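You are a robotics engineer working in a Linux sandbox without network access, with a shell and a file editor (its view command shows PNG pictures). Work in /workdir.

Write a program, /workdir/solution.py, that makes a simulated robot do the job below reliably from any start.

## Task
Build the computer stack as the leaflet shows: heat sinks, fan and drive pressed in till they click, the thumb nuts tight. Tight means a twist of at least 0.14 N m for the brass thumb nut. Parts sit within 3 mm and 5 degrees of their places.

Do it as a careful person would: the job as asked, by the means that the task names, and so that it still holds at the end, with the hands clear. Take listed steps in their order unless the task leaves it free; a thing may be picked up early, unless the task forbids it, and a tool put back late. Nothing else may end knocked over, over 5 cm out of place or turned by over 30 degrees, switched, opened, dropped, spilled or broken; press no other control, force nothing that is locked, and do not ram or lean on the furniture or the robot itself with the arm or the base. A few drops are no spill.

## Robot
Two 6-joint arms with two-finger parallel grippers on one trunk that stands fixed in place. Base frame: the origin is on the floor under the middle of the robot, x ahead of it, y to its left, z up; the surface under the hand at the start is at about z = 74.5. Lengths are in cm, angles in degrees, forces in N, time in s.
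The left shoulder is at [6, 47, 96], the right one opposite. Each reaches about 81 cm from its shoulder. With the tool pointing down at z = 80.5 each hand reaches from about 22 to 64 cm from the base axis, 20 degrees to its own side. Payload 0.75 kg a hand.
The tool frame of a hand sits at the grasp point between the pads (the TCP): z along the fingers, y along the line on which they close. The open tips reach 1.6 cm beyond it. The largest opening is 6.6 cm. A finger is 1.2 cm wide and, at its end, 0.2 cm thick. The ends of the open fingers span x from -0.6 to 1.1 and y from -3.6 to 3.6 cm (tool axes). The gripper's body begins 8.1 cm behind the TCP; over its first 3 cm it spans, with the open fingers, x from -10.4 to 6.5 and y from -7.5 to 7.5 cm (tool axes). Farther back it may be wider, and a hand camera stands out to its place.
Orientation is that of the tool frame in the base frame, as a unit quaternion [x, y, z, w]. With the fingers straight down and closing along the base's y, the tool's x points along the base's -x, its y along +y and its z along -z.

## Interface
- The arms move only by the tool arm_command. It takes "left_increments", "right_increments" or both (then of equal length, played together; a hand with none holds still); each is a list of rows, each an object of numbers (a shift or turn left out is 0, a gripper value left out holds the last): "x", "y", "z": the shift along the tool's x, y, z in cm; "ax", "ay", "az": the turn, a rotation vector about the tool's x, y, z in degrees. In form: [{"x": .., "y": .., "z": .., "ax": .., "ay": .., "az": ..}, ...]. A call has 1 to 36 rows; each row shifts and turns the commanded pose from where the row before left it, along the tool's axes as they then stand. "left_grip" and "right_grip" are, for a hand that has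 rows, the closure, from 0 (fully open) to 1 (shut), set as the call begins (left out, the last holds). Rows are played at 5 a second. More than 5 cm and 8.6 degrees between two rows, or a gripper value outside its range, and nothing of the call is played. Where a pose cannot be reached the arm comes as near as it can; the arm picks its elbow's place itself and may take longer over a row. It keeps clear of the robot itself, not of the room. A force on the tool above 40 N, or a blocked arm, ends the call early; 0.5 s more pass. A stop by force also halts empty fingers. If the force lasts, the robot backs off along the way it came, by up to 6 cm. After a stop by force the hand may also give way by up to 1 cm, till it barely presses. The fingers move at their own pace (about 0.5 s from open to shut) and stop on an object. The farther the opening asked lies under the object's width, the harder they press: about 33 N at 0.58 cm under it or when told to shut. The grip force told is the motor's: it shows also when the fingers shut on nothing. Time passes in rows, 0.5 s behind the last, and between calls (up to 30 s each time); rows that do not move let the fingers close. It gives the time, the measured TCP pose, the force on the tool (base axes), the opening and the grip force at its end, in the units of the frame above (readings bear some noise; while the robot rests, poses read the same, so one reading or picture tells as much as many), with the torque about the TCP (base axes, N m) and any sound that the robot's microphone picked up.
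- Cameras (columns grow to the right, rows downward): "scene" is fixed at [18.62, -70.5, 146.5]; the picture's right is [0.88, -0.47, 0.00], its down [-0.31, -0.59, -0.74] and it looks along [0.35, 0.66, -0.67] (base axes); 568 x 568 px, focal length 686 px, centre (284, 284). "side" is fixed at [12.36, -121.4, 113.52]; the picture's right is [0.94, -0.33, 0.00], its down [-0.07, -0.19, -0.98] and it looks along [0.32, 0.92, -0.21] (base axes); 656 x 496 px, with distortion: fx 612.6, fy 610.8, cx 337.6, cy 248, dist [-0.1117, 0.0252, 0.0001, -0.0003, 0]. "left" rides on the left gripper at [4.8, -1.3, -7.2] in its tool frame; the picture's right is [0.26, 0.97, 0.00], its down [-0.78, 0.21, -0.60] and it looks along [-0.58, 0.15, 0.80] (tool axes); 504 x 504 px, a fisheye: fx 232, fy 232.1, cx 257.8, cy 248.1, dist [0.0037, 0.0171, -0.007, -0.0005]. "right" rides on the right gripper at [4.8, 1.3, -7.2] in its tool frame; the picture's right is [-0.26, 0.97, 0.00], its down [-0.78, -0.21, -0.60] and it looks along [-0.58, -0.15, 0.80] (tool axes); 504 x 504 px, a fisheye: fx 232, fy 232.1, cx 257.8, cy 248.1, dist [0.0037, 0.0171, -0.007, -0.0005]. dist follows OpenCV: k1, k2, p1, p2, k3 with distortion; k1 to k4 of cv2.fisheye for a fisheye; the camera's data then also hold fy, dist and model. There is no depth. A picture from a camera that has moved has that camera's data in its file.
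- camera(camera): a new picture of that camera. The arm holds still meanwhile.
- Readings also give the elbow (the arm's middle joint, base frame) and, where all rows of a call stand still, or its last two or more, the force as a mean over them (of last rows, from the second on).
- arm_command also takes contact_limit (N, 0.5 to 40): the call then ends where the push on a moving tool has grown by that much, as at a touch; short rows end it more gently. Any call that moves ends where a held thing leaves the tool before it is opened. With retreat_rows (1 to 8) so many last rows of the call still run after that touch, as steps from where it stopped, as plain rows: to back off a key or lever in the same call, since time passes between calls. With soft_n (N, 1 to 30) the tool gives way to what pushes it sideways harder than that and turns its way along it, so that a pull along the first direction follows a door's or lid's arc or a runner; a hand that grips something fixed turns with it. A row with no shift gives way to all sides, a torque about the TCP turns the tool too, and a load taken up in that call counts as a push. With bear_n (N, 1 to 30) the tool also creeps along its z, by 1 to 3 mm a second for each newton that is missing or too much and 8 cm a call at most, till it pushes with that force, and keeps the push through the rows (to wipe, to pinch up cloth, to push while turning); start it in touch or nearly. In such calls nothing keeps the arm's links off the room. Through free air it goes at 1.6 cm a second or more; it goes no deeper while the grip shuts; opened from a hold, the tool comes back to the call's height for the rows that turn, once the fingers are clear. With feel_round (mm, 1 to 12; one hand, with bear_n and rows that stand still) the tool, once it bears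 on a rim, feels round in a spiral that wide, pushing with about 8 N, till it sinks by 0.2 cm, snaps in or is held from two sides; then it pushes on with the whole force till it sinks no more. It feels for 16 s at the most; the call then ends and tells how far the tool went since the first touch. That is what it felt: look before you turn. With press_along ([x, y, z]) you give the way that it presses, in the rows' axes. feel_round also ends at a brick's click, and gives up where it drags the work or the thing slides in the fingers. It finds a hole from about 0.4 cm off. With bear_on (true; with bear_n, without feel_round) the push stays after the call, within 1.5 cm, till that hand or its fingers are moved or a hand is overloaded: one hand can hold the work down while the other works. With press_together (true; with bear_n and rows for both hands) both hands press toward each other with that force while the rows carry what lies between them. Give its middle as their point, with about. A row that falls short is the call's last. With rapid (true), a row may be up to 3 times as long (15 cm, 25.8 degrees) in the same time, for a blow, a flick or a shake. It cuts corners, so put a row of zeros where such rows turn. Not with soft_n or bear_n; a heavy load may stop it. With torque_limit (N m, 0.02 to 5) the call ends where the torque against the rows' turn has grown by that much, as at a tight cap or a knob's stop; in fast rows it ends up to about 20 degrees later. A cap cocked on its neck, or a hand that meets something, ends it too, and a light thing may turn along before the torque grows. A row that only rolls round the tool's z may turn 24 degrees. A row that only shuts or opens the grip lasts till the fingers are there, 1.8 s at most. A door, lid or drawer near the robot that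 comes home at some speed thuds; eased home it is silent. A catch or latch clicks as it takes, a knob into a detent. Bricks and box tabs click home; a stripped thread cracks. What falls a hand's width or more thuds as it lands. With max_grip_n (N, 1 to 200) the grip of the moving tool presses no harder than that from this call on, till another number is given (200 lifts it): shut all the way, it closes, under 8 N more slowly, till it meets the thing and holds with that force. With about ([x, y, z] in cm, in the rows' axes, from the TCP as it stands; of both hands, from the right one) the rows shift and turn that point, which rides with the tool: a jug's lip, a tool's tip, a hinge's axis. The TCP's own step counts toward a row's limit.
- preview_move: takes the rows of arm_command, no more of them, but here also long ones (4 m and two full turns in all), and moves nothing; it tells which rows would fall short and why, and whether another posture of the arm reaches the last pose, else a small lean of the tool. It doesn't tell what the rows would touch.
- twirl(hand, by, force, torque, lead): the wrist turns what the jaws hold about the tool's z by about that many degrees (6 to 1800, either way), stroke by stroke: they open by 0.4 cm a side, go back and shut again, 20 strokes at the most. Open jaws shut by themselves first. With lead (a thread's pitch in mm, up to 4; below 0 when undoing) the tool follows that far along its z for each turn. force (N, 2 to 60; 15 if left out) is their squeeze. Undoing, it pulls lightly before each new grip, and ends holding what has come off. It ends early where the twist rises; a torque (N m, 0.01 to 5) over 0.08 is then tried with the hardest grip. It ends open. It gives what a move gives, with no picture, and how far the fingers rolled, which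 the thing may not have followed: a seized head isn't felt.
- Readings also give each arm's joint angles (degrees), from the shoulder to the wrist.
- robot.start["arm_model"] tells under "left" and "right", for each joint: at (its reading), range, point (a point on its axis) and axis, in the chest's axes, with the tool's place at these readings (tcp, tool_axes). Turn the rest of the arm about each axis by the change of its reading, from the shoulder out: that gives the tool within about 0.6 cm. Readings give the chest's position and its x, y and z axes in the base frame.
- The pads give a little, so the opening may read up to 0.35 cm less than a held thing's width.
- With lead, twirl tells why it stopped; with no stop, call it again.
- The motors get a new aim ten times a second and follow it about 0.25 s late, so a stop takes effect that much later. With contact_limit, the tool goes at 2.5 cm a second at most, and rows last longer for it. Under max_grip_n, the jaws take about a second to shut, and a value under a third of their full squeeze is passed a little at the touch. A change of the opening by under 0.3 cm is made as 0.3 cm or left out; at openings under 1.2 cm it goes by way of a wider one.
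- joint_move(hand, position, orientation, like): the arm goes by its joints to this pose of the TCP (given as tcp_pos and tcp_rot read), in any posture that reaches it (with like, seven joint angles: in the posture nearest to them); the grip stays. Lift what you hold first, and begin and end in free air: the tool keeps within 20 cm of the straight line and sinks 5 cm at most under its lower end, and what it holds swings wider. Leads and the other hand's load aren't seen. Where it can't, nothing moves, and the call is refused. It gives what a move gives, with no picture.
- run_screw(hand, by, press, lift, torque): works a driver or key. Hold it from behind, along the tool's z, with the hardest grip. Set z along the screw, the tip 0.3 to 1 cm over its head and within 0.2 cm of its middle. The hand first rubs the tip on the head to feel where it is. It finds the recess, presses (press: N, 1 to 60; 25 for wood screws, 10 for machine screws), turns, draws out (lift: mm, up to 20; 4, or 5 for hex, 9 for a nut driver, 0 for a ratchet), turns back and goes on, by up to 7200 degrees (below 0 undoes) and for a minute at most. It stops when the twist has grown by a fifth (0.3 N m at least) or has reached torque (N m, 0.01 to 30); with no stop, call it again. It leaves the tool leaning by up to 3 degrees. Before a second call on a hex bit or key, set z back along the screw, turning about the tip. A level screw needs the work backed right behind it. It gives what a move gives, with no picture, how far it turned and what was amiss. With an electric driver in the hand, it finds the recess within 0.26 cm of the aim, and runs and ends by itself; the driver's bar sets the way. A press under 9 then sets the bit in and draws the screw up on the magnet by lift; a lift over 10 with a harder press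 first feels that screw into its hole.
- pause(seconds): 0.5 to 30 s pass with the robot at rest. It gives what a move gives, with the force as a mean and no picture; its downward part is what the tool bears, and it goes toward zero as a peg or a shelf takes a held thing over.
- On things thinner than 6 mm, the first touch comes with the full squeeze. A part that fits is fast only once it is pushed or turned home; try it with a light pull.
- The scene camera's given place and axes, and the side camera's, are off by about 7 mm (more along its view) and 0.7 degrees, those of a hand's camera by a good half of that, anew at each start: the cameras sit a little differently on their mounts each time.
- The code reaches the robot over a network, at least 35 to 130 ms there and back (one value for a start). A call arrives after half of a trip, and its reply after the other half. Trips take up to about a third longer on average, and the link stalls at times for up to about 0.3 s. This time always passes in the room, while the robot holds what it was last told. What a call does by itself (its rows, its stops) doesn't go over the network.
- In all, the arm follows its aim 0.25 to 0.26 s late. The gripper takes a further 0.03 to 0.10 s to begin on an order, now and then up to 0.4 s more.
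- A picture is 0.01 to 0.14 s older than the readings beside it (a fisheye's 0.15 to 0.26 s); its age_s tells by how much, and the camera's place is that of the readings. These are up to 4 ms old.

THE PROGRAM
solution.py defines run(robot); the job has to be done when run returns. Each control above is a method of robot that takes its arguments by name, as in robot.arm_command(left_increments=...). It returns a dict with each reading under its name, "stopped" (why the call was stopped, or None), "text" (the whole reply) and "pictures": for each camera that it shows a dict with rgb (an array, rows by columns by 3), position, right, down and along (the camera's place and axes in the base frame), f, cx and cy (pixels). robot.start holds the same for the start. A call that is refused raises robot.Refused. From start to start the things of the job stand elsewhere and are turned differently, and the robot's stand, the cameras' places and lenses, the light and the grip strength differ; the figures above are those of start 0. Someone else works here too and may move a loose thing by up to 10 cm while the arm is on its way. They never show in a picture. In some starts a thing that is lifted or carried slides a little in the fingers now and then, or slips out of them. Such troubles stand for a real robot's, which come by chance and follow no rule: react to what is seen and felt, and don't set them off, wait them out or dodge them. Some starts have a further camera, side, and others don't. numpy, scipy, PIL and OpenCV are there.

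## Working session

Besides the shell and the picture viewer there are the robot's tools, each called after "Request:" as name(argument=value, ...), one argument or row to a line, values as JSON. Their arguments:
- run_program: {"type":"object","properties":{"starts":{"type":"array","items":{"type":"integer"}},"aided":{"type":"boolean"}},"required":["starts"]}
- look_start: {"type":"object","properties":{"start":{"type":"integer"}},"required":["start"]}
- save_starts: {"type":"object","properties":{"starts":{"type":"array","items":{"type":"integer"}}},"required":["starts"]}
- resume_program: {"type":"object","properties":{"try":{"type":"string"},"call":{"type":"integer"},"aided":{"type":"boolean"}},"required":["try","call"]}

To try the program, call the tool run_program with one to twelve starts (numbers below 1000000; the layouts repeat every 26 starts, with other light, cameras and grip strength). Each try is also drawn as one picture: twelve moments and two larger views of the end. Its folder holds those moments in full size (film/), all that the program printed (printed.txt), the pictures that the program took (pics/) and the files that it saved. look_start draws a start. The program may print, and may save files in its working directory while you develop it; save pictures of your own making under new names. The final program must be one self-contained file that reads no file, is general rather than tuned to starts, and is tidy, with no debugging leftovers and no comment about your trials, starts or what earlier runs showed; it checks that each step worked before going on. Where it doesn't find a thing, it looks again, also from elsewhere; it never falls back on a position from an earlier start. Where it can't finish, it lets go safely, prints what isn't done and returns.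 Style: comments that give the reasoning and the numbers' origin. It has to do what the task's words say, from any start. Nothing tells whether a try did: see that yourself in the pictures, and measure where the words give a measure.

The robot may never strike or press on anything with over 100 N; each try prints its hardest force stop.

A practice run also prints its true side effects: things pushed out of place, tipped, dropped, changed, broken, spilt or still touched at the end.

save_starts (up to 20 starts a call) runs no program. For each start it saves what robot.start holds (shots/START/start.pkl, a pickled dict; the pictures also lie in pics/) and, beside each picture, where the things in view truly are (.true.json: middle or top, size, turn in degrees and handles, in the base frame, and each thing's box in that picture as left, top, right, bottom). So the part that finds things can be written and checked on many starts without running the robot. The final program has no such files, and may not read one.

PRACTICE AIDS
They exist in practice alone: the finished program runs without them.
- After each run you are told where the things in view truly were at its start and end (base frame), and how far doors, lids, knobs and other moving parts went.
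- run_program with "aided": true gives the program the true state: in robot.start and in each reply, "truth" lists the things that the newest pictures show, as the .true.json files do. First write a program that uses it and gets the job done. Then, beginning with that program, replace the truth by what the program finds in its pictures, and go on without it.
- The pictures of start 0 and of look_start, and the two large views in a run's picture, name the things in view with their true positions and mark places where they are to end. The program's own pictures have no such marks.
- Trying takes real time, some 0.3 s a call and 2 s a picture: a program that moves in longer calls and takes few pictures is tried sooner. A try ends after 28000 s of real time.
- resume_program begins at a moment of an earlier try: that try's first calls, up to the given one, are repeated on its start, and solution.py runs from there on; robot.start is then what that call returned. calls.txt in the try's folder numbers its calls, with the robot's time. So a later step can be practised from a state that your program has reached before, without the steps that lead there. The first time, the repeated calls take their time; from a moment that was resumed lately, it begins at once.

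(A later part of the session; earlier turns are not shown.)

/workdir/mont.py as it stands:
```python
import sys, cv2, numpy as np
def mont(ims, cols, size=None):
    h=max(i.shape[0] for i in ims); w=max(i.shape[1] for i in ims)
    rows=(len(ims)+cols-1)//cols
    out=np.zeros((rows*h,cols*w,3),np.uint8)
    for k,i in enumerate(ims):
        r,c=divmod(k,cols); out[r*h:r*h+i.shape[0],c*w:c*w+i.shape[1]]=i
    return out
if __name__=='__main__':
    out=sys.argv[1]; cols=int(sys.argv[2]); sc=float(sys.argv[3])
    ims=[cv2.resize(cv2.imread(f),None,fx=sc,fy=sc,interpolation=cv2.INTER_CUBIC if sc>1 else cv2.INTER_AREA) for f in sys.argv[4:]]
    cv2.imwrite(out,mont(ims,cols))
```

```bash
cd /workdir; cat src/a_geometry.py src/b_picture.py src/c_models.py
```

```text
import cv2
import numpy as np
from scipy import ndimage
from scipy.optimize import least_squares
from scipy.spatial.transform import Rotation

# ---------------------------------------------------------------------------
# Poses: 4 x 4 matrices, lengths in cm
# ---------------------------------------------------------------------------

DEG = np.pi / 180
UP = np.array([0.0, 0.0, 1.0])


def turn(vector):
    """The rotation matrix of a rotation vector in radians."""
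    return cv2.Rodrigues(np.asarray(vector, float))[0]


def turn_vector(rotation):
    return Rotation.from_matrix(rotation).as_rotvec()


def about_z(degrees):
    return turn([0, 0, degrees * DEG])


def pose(rotation=np.eye(3), place=(0, 0, 0)):
    matrix = np.eye(4)
    matrix[:3, :3] = rotation
    matrix[:3, 3] = place
    return matrix


def shift(x=0.0, y=0.0, z=0.0):
    return pose(place=(x, y, z))


def inverse(matrix):
    return pose(matrix[:3, :3].T, -matrix[:3, :3].T @ matrix[:3, 3])


def apply(matrix, points):
    return np.asarray(points, float) @ matrix[:3, :3].T + matrix[:3, 3]


def from_twist(twist):
    """A pose from three shifts and a rotation vector."""
    return pose(turn(twist[3:]), twist[:3])


def to_twist(matrix):
    return np.r_[matrix[:3, 3], turn_vector(matrix[:3, :3])]


def spread(shifts, turns):
    """Six standard deviations from cm and degrees (each one number or three)."""
    return np.r_[np.broadcast_to(shifts, 3), np.broadcast_to(turns, 3) * DEG]


def unit(vectors):
    vectors = np.asarray(vectors, float)
    return vectors / (np.linalg.norm(vectors, axis=-1, keepdims=True) + 1e-12)


def length(vector):
    return float(np.linalg.norm(vector))


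def wrap(degrees, period=360):
    return (degrees + period / 2) % period - period / 2


def heading(vector):
    return float(np.arctan2(vector[1], vector[0]) / DEG)


def angle_between(a, b):
    return float(np.arccos(np.clip(unit(a) @ unit(b), -1, 1)) / DEG)


def swing(a, b):
    """The shortest rotation that takes direction a to direction b."""
    return turn(unit(np.cross(a, b)) * angle_between(a, b) * DEG)
# ---------------------------------------------------------------------------
# Pictures and the fitting of edge models
# ---------------------------------------------------------------------------

class Picture:
    """One camera picture, with its lens and the pixels that show the room."""

    def __init__(self, shot):
        self.rgb = np.asarray(shot["rgb"], np.float32)
        self.focal = np.array([shot["f"], shot.get("fy", shot["f"])])
        self.centre = np.array([shot["cx"], shot["cy"]])
        self.fisheye = shot.get("model") == "fisheye"
        self.dist = np.asarray(shot.get("dist", np.zeros(5)), float)
        axes = np.array([shot["right"], shot["down"], shot["along"]]).T
        self.told = pose(Rotation.from_matrix(axes).as_matrix(), shot["position"])
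        self.smooth = cv2.GaussianBlur(self.rgb, (0, 0), 0.6)
        self.free = np.zeros(self.rgb.shape[:2], np.uint8)
        self.free[3:-3, 3:-3] = 1
        if self.fisheye:
            # The lens's image circle has a radius of a little over 260 px.
            rows, columns = np.indices(self.free.shape)
            self.free[np.hypot(columns - self.centre[0], rows - self.centre[1]) > 254] = 0

    def _bend(self, angle):
        square, k = angle * angle, self.dist
        if self.fisheye:
            return 1 + square * (k[0] + square * (k[1] + square * (k[2] + square * k[3])))
        return 1 + square * (k[0] + square * (k[1] + square * k[4]))

    def project(self, points):
        """Pixels of points given in the camera's axes."""
        across = np.hypot(points[..., 0], points[..., 1]) + 1e-9
        angle = np.minimum(np.arctan2(across, points[..., 2]), 1.6 if self.fisheye else 0.9)
        if not self.fisheye:
            angle = np.tan(angle)
        scale = angle * self._bend(angle) / across
        return points[..., :2] * scale[..., None] * self.focal + self.centre

    def rays(self, pixels):
        """Unit rays of pixels in the camera's axes."""
        flat = (np.asarray(pixels, float) - self.centre) / self.focal
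        radius = np.hypot(flat[..., 0], flat[..., 1]) + 1e-9
        angle = radius
        for _ in range(8):
            angle = radius / self._bend(angle)
        if not self.fisheye:
            angle = np.arctan(angle)
        return np.concatenate([flat * (np.sin(angle) / radius)[..., None],
                               np.cos(angle)[..., None]], -1)

    def is_free(self, pixels):
        height, width = self.free.shape
        return self.free[np.clip(np.rint(pixels[..., 1]), 0, height - 1).astype(int),
                         np.clip(np.rint(pixels[..., 0]), 0, width - 1).astype(int)] > 0

    def cover(self, outline, margin=0):
        """Marks what lies in and near a polygon of pixels as hidden."""
        outline = np.rint(outline).astype(np.int32)
        cv2.fillPoly(self.free, [outline], 0)
        if margin:
            cv2.polylines(self.free, [outline], True, 0, 2 * margin)

    def colours(self, pixels):
        """Interpolated colours at a two-dimensional array of pixels."""
        return cv2.remap(self.smooth, pixels.astype(np.float32), None, cv2.INTER_CUBIC,
                         borderMode=cv2.BORDER_REPLICATE)


# How the colour steps across an edge, going inward: weights of red, green and
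# blue. EITHER takes a step of brightness either way.
BRIGHT = np.array([1, 1, 1]) / 3
DARK = -BRIGHT
WARM = np.array([0.55, 0.05, -0.6])
YELLOW = np.array([0.3, 0.3, -0.6])
PURPLE = np.array([0.4, -0.9, 0.5])
RED = np.array([0.6, -0.35, -0.25])
BLUE = np.array([-0.6, 0, 0.6])
EITHER = np.zeros(3)


class Model:
    """A thing's sharp edges, the outlines of its upright rods and its solids.

    Each edge point has a tangent, a direction into the face whose look is
    known, that look, and a weight. The solids hide what lies behind them.
    """

    def __init__(self, step=0.25):
        self.step = step
        self.points = np.zeros((0, 13))
        self.rods = np.zeros((0, 9))
        self.solids = np.zeros((0, 7))

    def _add(self, points, tangents, inward, look, weight):
        block = np.zeros((len(points), 13))
        block[:, 0:3], block[:, 3:6], block[:, 6:9] = points, tangents, inward
        block[:, 9:12], block[:, 12] = look, weight
        self.points = np.vstack([self.points, block])

    def line(self, a, b, inward, look, weight=1.0, count=None):
        a, b = np.array(a, float), np.array(b, float)
        count = count or max(2, round(length(b - a) / self.step))
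        along = (np.arange(count) + 0.5)[:, None] / count
        self._add(a + along * (b - a), unit(b - a), inward, look, weight)

    def rectangle(self, x, y, z, half_x, half_y, look, corner=0.08, weight=1.0):
        for side in (-1, 1):
            self.line((x - half_x + corner, y + side * half_y, z),
                      (x + half_x - corner, y + side * half_y, z), (0, -side, 0), look, weight)
            self.line((x + side * half_x, y - half_y + corner, z),
                      (x + side * half_x, y + half_y - corner, z), (-side, 0, 0), look, weight)

    def circle(self, x, y, z, radius, look, count=16, weight=1.0):
        angles = np.arange(count) * 2 * np.pi / count
        outward = np.c_[np.cos(angles), np.sin(angles), np.zeros(count)]
        self._add(outward * radius + (x, y, z), np.cross(UP, outward), -outward, look, weight)

    def rod(self, x, y, low, high, radius, look, count=8, weight=1.0):
        for z in low + (np.arange(count) + 0.5) / count * (high - low):
            for side in (-1, 1):
                self.rods = np.vstack([self.rods, [x, y, z, radius, side, *look, weight]])

    def block(self, x, y, low, high, half_x, half_y):
        self.solids = np.vstack([self.solids, [x, y, low, high, half_x, half_y, 0]])

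    def drum(self, x, y, low, high, radius):
        self.solids = np.vstack([self.solids, [x, y, low, high, radius, radius, 1]])

    def include(self, other, x=0.0, y=0.0, z=0.0, weight=1.0):
        """Adds another model at an offset; with weight 0 it only hides."""
        self.solids = np.vstack([self.solids, other.solids + [x, y, z, z, 0, 0, 0]])
        if weight:
            for name in ("points", "rods"):
                more = getattr(other, name).copy()
                more[:, :3] += x, y, z
                more[:, -1] *= weight
                setattr(self, name, np.vstack([getattr(self, name), more]))

    def hides(self, points, eye, swell=-0.02):
        """Which points the solids (grown by swell) hide from the eye."""
        if not len(self.solids):
            return np.zeros(len(points), bool)
        x, y, low, high, half_x, half_y, is_round = self.solids.T
        start = points[:, None] - np.c_[x, y, (low + high) / 2]
        way = (eye - points + 1e-9)[:, None]
        half = np.c_[half_x, half_y, (high - low) / 2] + swell
        first, second = (-half - start) / way, (half - start) / way
        enter = np.minimum(first, second).max(-1)
        leave = np.maximum(first, second).min(-1)
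        square = (way[..., :2] ** 2).sum(-1)
        nearest = -(start[..., :2] * way[..., :2]).sum(-1) / square
        room = half[:, 0] ** 2 - (start[..., :2] ** 2).sum(-1) + nearest ** 2 * square
        chord = np.where(room > 0, np.sqrt(np.abs(room) / square), -1)
        enter = np.where(is_round, np.maximum(enter, nearest - chord), enter)
        leave = np.where(is_round, np.minimum(leave, nearest + chord), leave)
        return ((leave > enter) & (leave > 0) & (enter < 1)).any(1)

    def all_edges(self, eye):
        rods = self.rods
        toward = np.c_[eye[:2] - rods[:, :2], np.zeros(len(rods))]
        sine = np.minimum(rods[:, 3:4] / (np.linalg.norm(toward, axis=1)[:, None] + 1e-9), 1)
        outward = unit(toward) * sine + (np.cross(UP, unit(toward)) * rods[:, 4:5]
                                         * np.sqrt(1 - sine ** 2))
        outline = np.c_[rods[:, :3] + outward * rods[:, 3:4], np.tile(UP, (len(rods), 1)),
                        -outward, rods[:, 5:9]]
        return np.vstack([self.points, outline])


class Sighting:
    """The edges of a model that a picture should show at a given pose."""

    def __init__(self, picture, model, in_camera, covers=(), masked=True):
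        edges = model.all_edges(inverse(in_camera)[:3, 3])
        points = apply(in_camera, edges[:, :3])
        pixels = picture.project(points)
        along = picture.project(points + 0.01 * edges[:, 3:6] @ in_camera[:3, :3].T) - pixels
        inward = picture.project(points + 0.01 * edges[:, 6:9] @ in_camera[:3, :3].T) - pixels
        normals = unit(along)[:, ::-1] * (-1, 1)
        normals *= np.where((normals * inward).sum(1) < 0, -1, 1)[:, None]
        shown = ~model.hides(edges[:, :3], inverse(in_camera)[:3, 3])
        # An edge that points at the camera (within 12 degrees) has no usable direction.
        shown &= np.abs((unit(points) * (edges[:, 3:6] @ in_camera[:3, :3].T)).sum(1)) < 0.978
        if masked:
            shown &= picture.is_free(pixels)
        for other, other_in_camera in covers:
            to_other = inverse(other_in_camera)
            shown &= ~other.hides(apply(to_other, points), to_other[:3, 3], swell=0.1)
        self.picture, self.shown = picture, shown
        self.points, self.pixels, self.normals = points[shown], pixels[shown], normals[shown]
        self.looks, self.weights = edges[shown, 9:12], edges[shown, 12]

    def slopes(self, pivot):
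        """How the pixels move with a twist along and about the pivot's axes."""
        arm = self.points - pivot[:3, 3]
        moves = [np.broadcast_to(axis, arm.shape) for axis in pivot[:3, :3].T]
        moves += [np.cross(axis, arm) for axis in pivot[:3, :3].T]
        return np.stack([(self.picture.project(self.points + 1e-4 * move) - self.pixels) / 1e-4
                         for move in moves], -1)

    def _steps(self, differences):
        """The wanted colour step out of differences shaped (points, ..., 3)."""
        looks = self.looks.reshape((-1,) + (1,) * (differences.ndim - 2) + (3,))
        return np.where(looks.any(-1), (differences * looks).sum(-1),
                        np.abs(differences.mean(-1)) * 0.7)

    def match(self, reach):
        """The offset in px to the best edge along each normal, and its step."""
        offsets = np.arange(-reach - 1.5, reach + 1.51, 0.5)
        line = self.pixels[:, None] + offsets[:, None] * self.normals[:, None]
        beside = self.normals[:, None, ::-1] * (-1, 1)
        profile = sum(self.picture.colours(line + k * beside) for k in (-1, 0, 1)) / 3
        steps = self._steps(profile[:, 4:] - profile[:, :-4])
        offsets, inner = offsets[3:-3], steps[:, 1:-1]
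        peaks = (inner >= steps[:, :-2]) & (inner > steps[:, 2:]) & (inner > 0)
        # A near edge is preferred to a stronger one farther off.
        merit = peaks * np.sqrt(np.abs(inner)) * np.exp(-0.5 * (offsets / reach) ** 2)
        best, each = merit.argmax(1), np.arange(len(merit))
        before, top, after = (steps[each, best + k] for k in range(3))
        fine = 0.25 * (after - before) / np.maximum(2 * top - before - after, 1e-6)
        return offsets[best] + np.clip(fine, -0.5, 0.5), top * (merit[each, best] > 0)

    def scores(self, moves):
        """How well the edges agree with the picture after each of many pixel moves.

        A point scores up to 1 where the colour steps across the edge as it
        should and not along it, so clutter scores little.
        """
        pixels = self.pixels[:, None] + moves
        height, width = self.picture.free.shape
        columns = np.clip(np.rint(pixels[..., 0]), 0, width - 1).astype(int)
        rows = np.clip(np.rint(pixels[..., 1]), 0, height - 1).astype(int)
        if not hasattr(self.picture, "gradients"):
            blurred = cv2.GaussianBlur(self.picture.rgb, (0, 0), 1.0)
            self.picture.gradients = [
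                cv2.Sobel(blurred, -1, *order, scale=0.25) * self.picture.free[..., None]
                for order in ((1, 0), (0, 1))]
        right, down = (gradient[rows, columns] for gradient in self.picture.gradients)
        x, y = (self.normals[:, k, None, None].astype(np.float32) for k in (0, 1))
        across, along = self._steps(right * x + down * y), self._steps(down * x - right * y)
        agreement = np.maximum(across, -0.3 * np.abs(across)) / (
            np.hypot(across, 2 * along) + 8)
        return self.weights @ agreement


class Fit:
    """A model's pose in a picture, found from a guess and its uncertainty.

    The guess may be off by sigma (six standard deviations) along and about
    the axes of the pivot, a pose in the camera's frame.
    """

    def __init__(self, picture, model, guess, pivot, sigma, covers=()):
        self.picture, self.model, self.covers = picture, model, covers
        self.guess, self.pivot, self.sigma = guess, pivot, np.asarray(sigma, float)
        self.twist = np.zeros(6)
        self.covariance = np.diag(self.sigma ** 2)
        self.support = self.found = self.expected = 0.0

    @property
    def pose(self):
        return self.pivot @ from_twist(self.twist) @ inverse(self.pivot) @ self.guess

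    def sighting(self, masked=True):
        sighting = Sighting(self.picture, self.model, self.pose, self.covers, masked)
        return sighting, sighting.slopes(self.pivot @ shift(*self.twist[:3]))

    def candidates(self, spans, count=4, pitch=1.5):
        """The best twists on a grid within +-spans, in steps of about pitch px."""
        sighting, slopes = self.sighting()
        if len(slopes) < 6:
            return [self.twist]
        rates = np.sqrt((slopes ** 2).sum(1).mean(0))
        halves = np.minimum(np.rint(np.asarray(spans) * rates / pitch), 22).astype(int)
        grid = np.stack(np.meshgrid(*[np.linspace(-span, span, 2 * half + 1) if half else [0]
                                      for span, half in zip(spans, halves)], indexing="ij"), -1)
        flat = grid.reshape(-1, 6)
        scores = np.concatenate([
            sighting.scores((slopes @ part.T).transpose(0, 2, 1))
            for part in np.array_split(flat, 1 + len(flat) // 1500)]).reshape(grid.shape[:-1])
        tops = np.flatnonzero(scores == ndimage.maximum_filter(scores, 3, mode="nearest"))
        return [self.twist + flat[k] for k in tops[np.argsort(-scores.flat[tops])][:count]]

    def refine(self, reaches=(3, 2, 2, 1.5)):
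        for reach in reaches:
            sighting, slopes = self.sighting()
            if len(slopes) < 6:
                self.support = self.found = self.expected = 0.0
                return self
            offsets, steps = sighting.match(reach)
            slopes = np.einsum("nk,nkj->nj", sighting.normals, slopes)
            # Steps of under some 6 grey levels drown in the grain. Neighbouring points
            # share their errors, so each counts as if it were good to 0.7 px only.
            trust = sighting.weights * steps ** 2 / (steps ** 2 + 60)
            change = np.zeros(6)
            for width in (reach, reach / 2, max(reach / 4, 0.5)):
                misses = offsets - slopes @ change
                weights = trust / (1 + (misses / width) ** 2) ** 2 / 0.7 ** 2
                information = (slopes.T * weights) @ slopes + np.diag(self.sigma ** -2)
                change = np.linalg.solve(
                    information, (slopes.T * weights) @ offsets - self.twist / self.sigma ** 2)
            self.twist = self.twist + change
        self.covariance = np.linalg.inv(information)
        self.expected = sighting.weights.sum()
        self.found = trust @ np.exp(-0.5 * ((offsets - slopes @ change) / 0.6) ** 2)
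        self.support = self.found / self.expected
        return self

    def merit(self):
        return self.found - 0.15 * self.expected - 0.5 * np.sum((self.twist / self.sigma) ** 2)

    def search(self, spans, count=4, pitch=1.5):
        """Refines the best grid candidates and keeps the one that fits best."""
        results = []
        for twist in self.candidates(spans, count, pitch):
            self.twist = twist
            self.refine((4, 3, 2))
            results.append((self.merit(), self.twist))
        self.twist = max(results, key=lambda result: result[0])[1]
        return self.refine((2, 1.5))

    def doubt(self, point):
        """The 3 x 3 covariance of a point of the model, in the model's axes."""
        axes = self.pivot[:3, :3]
        arm = apply(self.pose, point) - apply(self.pivot, self.twist[:3])
        slopes = self.pose[:3, :3].T @ np.c_[axes, np.cross(axes.T, arm).T]
        return slopes @ self.covariance @ slopes.T
# ---------------------------------------------------------------------------
# The parts. Sizes are in cm, measured by fitting these models to close-ups.
# Each part's origin lies in the middle of its underside. The frame's x runs to
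# the right in the leaflet, with the orange stripe in front (at -y).
# ---------------------------------------------------------------------------

PLATE_TOP = 1.15
POST_TOP = 7.42
POSTS = [(-5.6, -2.2), (5.6, -2.2), (-5.6, 2.2), (5.6, 2.2)]
STUDS = [(-3.8, -2.3), (2.0, -2.3), (-3.8, 2.3), (2.0, 2.3)]
BOARD = 0.16                      # thickness of the two circuit boards
MAIN_LEVEL = PLATE_TOP + 0.5      # undersides above the table, once built
ADDON_LEVEL = PLATE_TOP + 3.0
PANEL_LEVEL = ADDON_LEVEL + BOARD + 2.2


def frame_model():
    model = Model()
    model.rectangle(0, 0, PLATE_TOP, 7.5, 4.2, BRIGHT, corner=0.6)
    model.block(0, 0, 0, PLATE_TOP, 7.5, 4.2)
    model.rectangle(0, -3.645, PLATE_TOP, 6.58, 0.335, WARM)
    for x, y in POSTS:
        model.rod(x, y, PLATE_TOP + 0.3, POST_TOP - 0.5, 0.275, DARK, count=14)
        model.drum(x, y, PLATE_TOP, POST_TOP - 0.4, 0.275)
        model.circle(x, y, POST_TOP, 0.19, EITHER, count=10)
    for x, y in STUDS:
        model.drum(x, y, PLATE_TOP, MAIN_LEVEL, 0.29)
        for z in (PLATE_TOP, MAIN_LEVEL - 0.05):
            model.circle(x, y, z, 0.29, WARM, count=12, weight=0.7)
    return model


def add_socket(model, x, y, height, half_x, half_y):
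    """A white rim, 0.225 thick, on a board."""
    model.rectangle(x, y, BOARD + height, half_x, half_y, BRIGHT)
    model.rectangle(x, y, BOARD + height, half_x - 0.225, half_y - 0.225, DARK, weight=0.4)
    for side in (-1, 1):
        model.block(x + side * (half_x - 0.11), y, BOARD, BOARD + height, 0.11, half_y)
        model.block(x, y + side * (half_y - 0.11), BOARD, BOARD + height, half_x, 0.11)


def main_model():
    model = Model()
    model.rectangle(0, 0, BOARD, 4.4, 2.9, DARK, corner=0.4)
    model.block(0, 0, 0, BOARD, 4.4, 2.9)
    for x, y in STUDS:
        model.circle(x, y, BOARD, 0.324, WARM + BRIGHT / 2, count=12)
    add_socket(model, -1.0, 1.0, 0.5, 1.55, 1.55)
    add_socket(model, 3.2, 0.2, 0.5, 0.95, 0.95)
    for x, half, height in ((-2.55, 0.8, 1.35), (-0.85, 0.7, 1.55), (0.75, 0.7, 1.55)):
        model.rectangle(x, -2.1, BOARD + height, half, 0.8, BRIGHT)
        model.block(x, -2.1, BOARD, BOARD + height, half, 0.8)
    return model


def addon_model():
    model = Model()
    model.rectangle(0, 0, BOARD, 6.4, 2.95, PURPLE, corner=0.4)
    model.block(0, 0, 0, BOARD, 6.4, 2.95)
    for x, y in POSTS:
        model.circle(x, y, BOARD, 0.496, YELLOW, count=14)
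        model.circle(x, y, BOARD, 0.32, DARK / 2 - YELLOW, count=12)
    model.circle(-2.3, 0, BOARD, 1.738, YELLOW, count=36)
    add_socket(model, -2.3, 0, 0.4, 2.25, 2.25)
    add_socket(model, 2.7, 0, 0.4, 1.35, 2.35)
    model.block(0.6, 0, BOARD, BOARD + 0.82, 0.25, 1.8)
    return model


def panel_model():
    model = Model()
    model.rectangle(0, 0, 0.3, 6.4, 2.95, BRIGHT, corner=0.4)
    model.block(0, 0, 0, 0.3, 6.4, 2.95)
    for x, y in POSTS:
        model.circle(x, y, 0.3, 0.335, DARK, count=14)
    for x in np.arange(-5, 6) * 0.7:
        for side in (-1, 1):
            edge = x + side * 0.133
            model.line((edge, -1.4, 0.3), (edge, 1.4, 0.3), (-side, 0, 0), DARK, 0.7, count=5)
            model.line((x - 0.03, side * 1.66, 0.3), (x + 0.03, side * 1.66, 0.3),
                       (0, -side, 0), DARK, count=1)
    return model


# The fingers are V-shaped blades. Their ends are 1 cm wide, and the middle of
# an end lies a little toward the camera from the tool's axis.
TIP = 1.64
PAD_X = 0.36
FULL_OPENING = 6.6


def finger_model(opening):
    """The three edges of each finger that its camera sees against the room."""
    model = Model()
    for side in (-1, 1):
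        inner = side * opening / 2
        model.line((0.76, inner, TIP), (-0.04, inner, TIP), (0, side, -1), DARK, 2, count=8)
        model.line((-0.12, inner, TIP), (-2.546, inner + side * 0.672, -5), (1, 0, 0), DARK,
                   count=40)
        model.line((0.845, inner + side * 0.234, TIP), (1.575, inner + side * 1.796, -2),
                   (-1, 0, 0), DARK, count=25)
    return model


def finger_hulls(opening):
    """Corners of convex pieces, in the tool's axes, that cover the fingers."""
    blade = [(0.85, 0, TIP), (0.85, 0.24, TIP), (-0.12, 0, TIP), (-0.12, 0.24, TIP),
             (-2.8, 0.7, -5.7), (-2.8, 2.6, -5.7), (1.95, 0.55, -3.8), (1.95, 2.6, -3.8)]
    knuckle = [(x, y, z) for x, z in ((1.7, -3.7), (2.7, -4.2), (3.1, -5.2), (2.7, -8.5),
                                      (-2.5, -8.5), (-2.5, -5.5)) for y in (0.6, 3.0)]
    return [(np.array(piece) + (0, opening / 2, 0)) * (1, side, 1)
            for piece in (blade, knuckle) for side in (-1, 1)]
```

```bash
cd /workdir; cat dev/core.py dev/xlib.py solution.py
```

```text
# loads the src modules into one namespace for offline work
import glob,pickle,sys,json,time,os
sys.path.insert(0,'/workdir')
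for _f in sorted(glob.glob('/workdir/src/*.py')): exec(compile(open(_f).read(),_f,'exec'),globals())
from mont import mont
np.set_printoptions(precision=2,suppress=True,linewidth=200)
def draw(fits,sc=3,box=None,pic=None,gain=1.0):
    pic=pic or fits[0].picture
    S=[f.sighting()[0] for f in fits]
    px=np.vstack([s.pixels for s in S]+[np.zeros((0,2))])
    if box is None:
        if len(px): box=np.r_[px.min(0)-12,px.max(0)+12]
        else: box=[0,0,504,504]
    x0,y0,x1,y1=[int(v) for v in box]
    if sc>20: sc=sc/max(x1-x0,y1-y0)
    M=np.array([[sc,0,-(x0-.5)*sc-.5],[0,sc,-(y0-.5)*sc-.5]])
    rgb=255*(pic.rgb/255)**(1/gain)
    im=cv2.warpAffine(np.ascontiguousarray(rgb[...,::-1]).astype(np.uint8),M,(int((x1-x0)*sc),int((y1-y0)*sc)),flags=cv2.INTER_CUBIC)
    for s in S:
        if len(s.pixels)<1: continue
        o,st=s.match(1.5)
        for p,a,b in zip(s.pixels@M[:,:2].T+M[:,2],o,st):
            cv2.circle(im,(int(p[0]*8),int(p[1]*8)),8,(0,220,0) if abs(a)<.7 and b>5 else (0,0,255),-1,cv2.LINE_AA,3)
    return im
def label(im,t):
    cv2.putText(im,t,(3,14),0,.45,(0,0,0),3); cv2.putText(im,t,(3,14),0,.45,(0,255,255),1); return im
def tpose(t): return pose(about_z(t['yaw']),[t['centre'][0],t['centre'][1],t['foot_top_z'][0]])
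def rpose(r,h): return pose(Rotation.from_quat(r[h+'_tcp_rot']).as_matrix(),r[h+'_tcp_pos'])
MR=np.array([[.2564,.9666,0],[-.7759,.2056,-.5964],[-.5764,.1531,.8027]]).T
def mount0(h):
    R=MR if h=='left' else np.diag([1,-1,1])@MR@np.diag([-1,1,1])
    return pose(Rotation.from_matrix(R).as_matrix(),[4.83,-1.28 if h=='left' else 1.28,-7.25])
def cal_mount(shot,h,w=6.6):
    g=inverse(mount0(h)); f=Fit(Picture(shot),finger_model(w),g,g,spread(.4,.3)); f.search(spread(1.2,0),pitch=3); return inverse(f.pose)
def mask_fingers(p,mount,w):
    tc=inverse(mount)
    for H in finger_hulls(w):
        pts=(H[:,None,None]+(H[None,:,None]-H[:,None,None])*np.linspace(0,1,5)[:,None]).reshape(-1,3)
        p.cover(cv2.convexHull(p.project(apply(tc,pts)).astype(np.float32))[:,0],3)
    r=p.rays(np.indices(p.free.shape)[::-1].transpose(1,2,0)); p.free[r@mount[2,:3]<.3]=0
    return p
# exploration helpers (not part of the final program)
import numpy as np, time, pickle, os, sys, cv2
from scipy.spatial.transform import Rotation as Rot
np.set_printoptions(precision=2,suppress=True,linewidth=200)
DOWN=np.diag([-1.,1,-1])
def rv(v): return Rot.from_rotvec(v).as_matrix()
def Rz(d): return rv([0,0,np.radians(d)])
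def Ry(d): return rv([0,np.radians(d),0])
def Rx(d): return rv([np.radians(d),0,0])
def logR(R): return Rot.from_matrix(R).as_rotvec()
class Kin:
    def __init__(s,m,chest=(0,0,96.)):
        k=[0,1,3,4,5,6]
        s.q0=np.radians(np.array(m['at'])[k]); s.pt=np.array(m['point'])[k]+chest; s.ax=np.array(m['axis'])[k]
        s.ax/=np.linalg.norm(s.ax,axis=1)[:,None]
        s.p0=np.array(m['tcp'])+chest; s.R0=Rot.from_matrix(np.array(m['tool_axes']).T).as_matrix()
        s.S=s.pt[1]
    def fk(s,q):
        R=np.eye(3);t=np.zeros(3);J=[]
        for i in range(6):
            J.append((R@s.ax[i],R@s.pt[i]+t))
            Ri=rv(s.ax[i]*(q[i]-s.q0[i])); t=R@(s.pt[i]-Ri@s.pt[i])+t; R=R@Ri
        p=R@s.p0+t
        return p,R@s.R0,np.array([np.r_[np.cross(a,p-o),a] for a,o in J]).T
    def ik(s,p,R,q=None):
        q=s.q0.copy() if q is None else q.copy()
        for i in range(40):
            pp,RR,J=s.fk(q); e=np.r_[p-pp,logR(R@RR.T)]
            W=np.array([1,1,1,20,20,20.])
            d=np.linalg.solve((J.T*W**2)@J+1e-2*np.eye(6),(J.T*W**2)@e); q+=d*min(1,0.3/max(1e-9,abs(d).max()))
            if abs(d).max()<1e-6: break
        return q
class X:
    def __init__(s,robot):
        s.r=robot; st=robot.start; s.last=st; s.log=[('start',{},st,None)]
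        s.cmd={h:s.pose(h) for h in('left','right')}
        s.verbose=True
    def pose(s,h): return np.array(s.last[h+'_tcp_pos']),Rot.from_quat(s.last[h+'_tcp_rot']).as_matrix()
    def call(s,name,**kw):
        r=getattr(s.r,name)(**kw)
        if 'left_tcp_pos' in r: s.last=r
        s.log.append((name,kw,r,dict(s.cmd))); return r
    def rows(s,h,p,R,step=3,astep=7):
        p0,R0=s.cmd[h]; p=np.array(p,float); v=logR(R0.T@R)
        n=int(max(1,np.ceil(np.linalg.norm(p-p0)/step),np.ceil(np.degrees(np.linalg.norm(v))/astep)))
        rows=[];Rc=R0
        for i in range(n):
            d=Rc.T@(p-p0)/n; a=np.degrees(v/n)
            rows.append(dict(x=d[0],y=d[1],z=d[2],ax=a[0],ay=a[1],az=a[2])); Rc=Rc@rv(v/n)
        s.cmd[h]=(p,R)
        return rows
    def go(s,h,p,R=None,step=3,astep=7,hold=0,grip=None,**kw):
        R=s.cmd[h][1] if R is None else R
        rows=s.rows(h,p,R,step,astep)+[dict(x=0)]*hold
        if grip is not None: kw[h+'_grip']=grip
        while rows:
            r=s.call('arm_command',**{h+'_increments':rows[:36]},**kw); rows=rows[36:]
        pm,Rm=s.pose(h)
        if s.verbose or r['stopped']: print(f"go {h} t={r['time']} cmd",np.array(p),'err',pm-p,'rot',np.degrees(logR(Rm@R.T)),'F',r[h+'_force'],'w',r[h+'_grip_width'],r[h+'_grasp_force'],r['stopped'] or '',s.extra(r))
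        return r
    def extra(s,r):
        return [l for l in r['text'].split('\n') if not l.startswith(('left_','right_','time:','chest','left joints allow','right joints allow'))] or ''
    def pic(s,c): return s.call('camera',camera=c)['pictures'][c]
    def save(s,name='log.pkl'): pickle.dump(s.log,open(name,'wb'))
    def truth(s,name,r=None): return [t for t in (r or s.r.start)['truth'] if t['name']==name]
# camera geometry
def cam_R(c): return np.array([c['right'],c['down'],c['along']]).T
def proj(c,Pc):
    Pc=np.asarray(Pc,float); x,y,z=Pc[...,0],Pc[...,1],Pc[...,2]
    if c.get('model')=='fisheye':
        r=np.hypot(x,y)+1e-12; th=np.arctan2(r,z); k=c['dist']; t2=th*th
        s=th*(1+t2*(k[0]+t2*(k[1]+t2*(k[2]+t2*k[3]))))/r
        return np.stack([c['f']*x*s+c['cx'],c['fy']*y*s+c['cy']],-1)
    x=x/z;y=y/z
    if 'dist' in c:
        k=c['dist'];r2=x*x+y*y;s=1+r2*(k[0]+r2*(k[1]+r2*k[4])); x,y=x*s+2*k[2]*x*y+k[3]*(r2+2*x*x),y*s+k[2]*(r2+2*y*y)+2*k[3]*x*y
    return np.stack([c['f']*x+c['cx'],c.get('fy',c['f'])*y+c['cy']],-1)
def unproj(c,uv):
    uv=np.asarray(uv,float); x=(uv[...,0]-c['cx'])/c['f']; y=(uv[...,1]-c['cy'])/c.get('fy',c['f'])
    if c.get('model')=='fisheye':
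        td=np.hypot(x,y)+1e-12; th=td.copy(); k=c['dist']
        for i in range(8):
            t2=th*th; th=td/(1+t2*(k[0]+t2*(k[1]+t2*(k[2]+t2*k[3]))))
        s=np.sin(th)/td; return np.stack([x*s,y*s,np.cos(th)],-1)
    d=np.stack([x,y,np.ones_like(x)],-1); return d/np.linalg.norm(d,axis=-1,keepdims=True)
def wproj(c,P,pos=None,R=None):
    return proj(c,(np.asarray(P,float)-(c['position'] if pos is None else pos))@(cam_R(c) if R is None else R))
import sys; sys.path.insert(0,'/workdir/dev')
from xlib import *
def run(robot):
    x=X(robot); x.verbose=False
    h='left'
    x.go('right',[25,-30,100],DOWN)
    def jm(p,R):
        r=x.call('joint_move',hand=h,position=list(map(float,p)),orientation=list(Rot.from_matrix(R).as_quat())); x.cmd[h]=(np.array(p,float),R)
    F=np.array(x.truth('stack frame')[0]['centre']); S=np.array([6,47,96.])
    jm([F[0]-3,F[1]+3,92],DOWN); x.pic(h)
    rng=np.random.default_rng(1); n=0
    while n<28:
        yaw=rng.uniform(-130,60); tilt=rng.choice([0,0,15,30]); d=F-S; az=np.degrees(np.arctan2(d[1],d[0]))+rng.normal()*30
        R=Rz(az)@Ry(-tilt)@Rz(yaw-az)@DOWN
        p=np.r_[F[:2]+Rz(yaw)[:2,0]*4+rng.normal(size=2)*5,rng.uniform(87.5,95)]
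        if np.linalg.norm(p-20*R[:,2]-S)>58.5 or p[0]>56 or (tilt and abs((yaw-az+180)%360-180)>70): continue
        x.go(h,p,R,hold=1); x.pic(h); n+=1
    p0=np.array([F[0]+3,F[1]-2,86.5]); R=Rz(-30)@DOWN
    x.go(h,p0+[0,0,3],R,hold=1)
    for i in range(24):
        x.go(h,p0+rng.normal(size=3)*.5,Rz(rng.normal()*1.5)@R,hold=1); x.pic(h)
    x.save()
```

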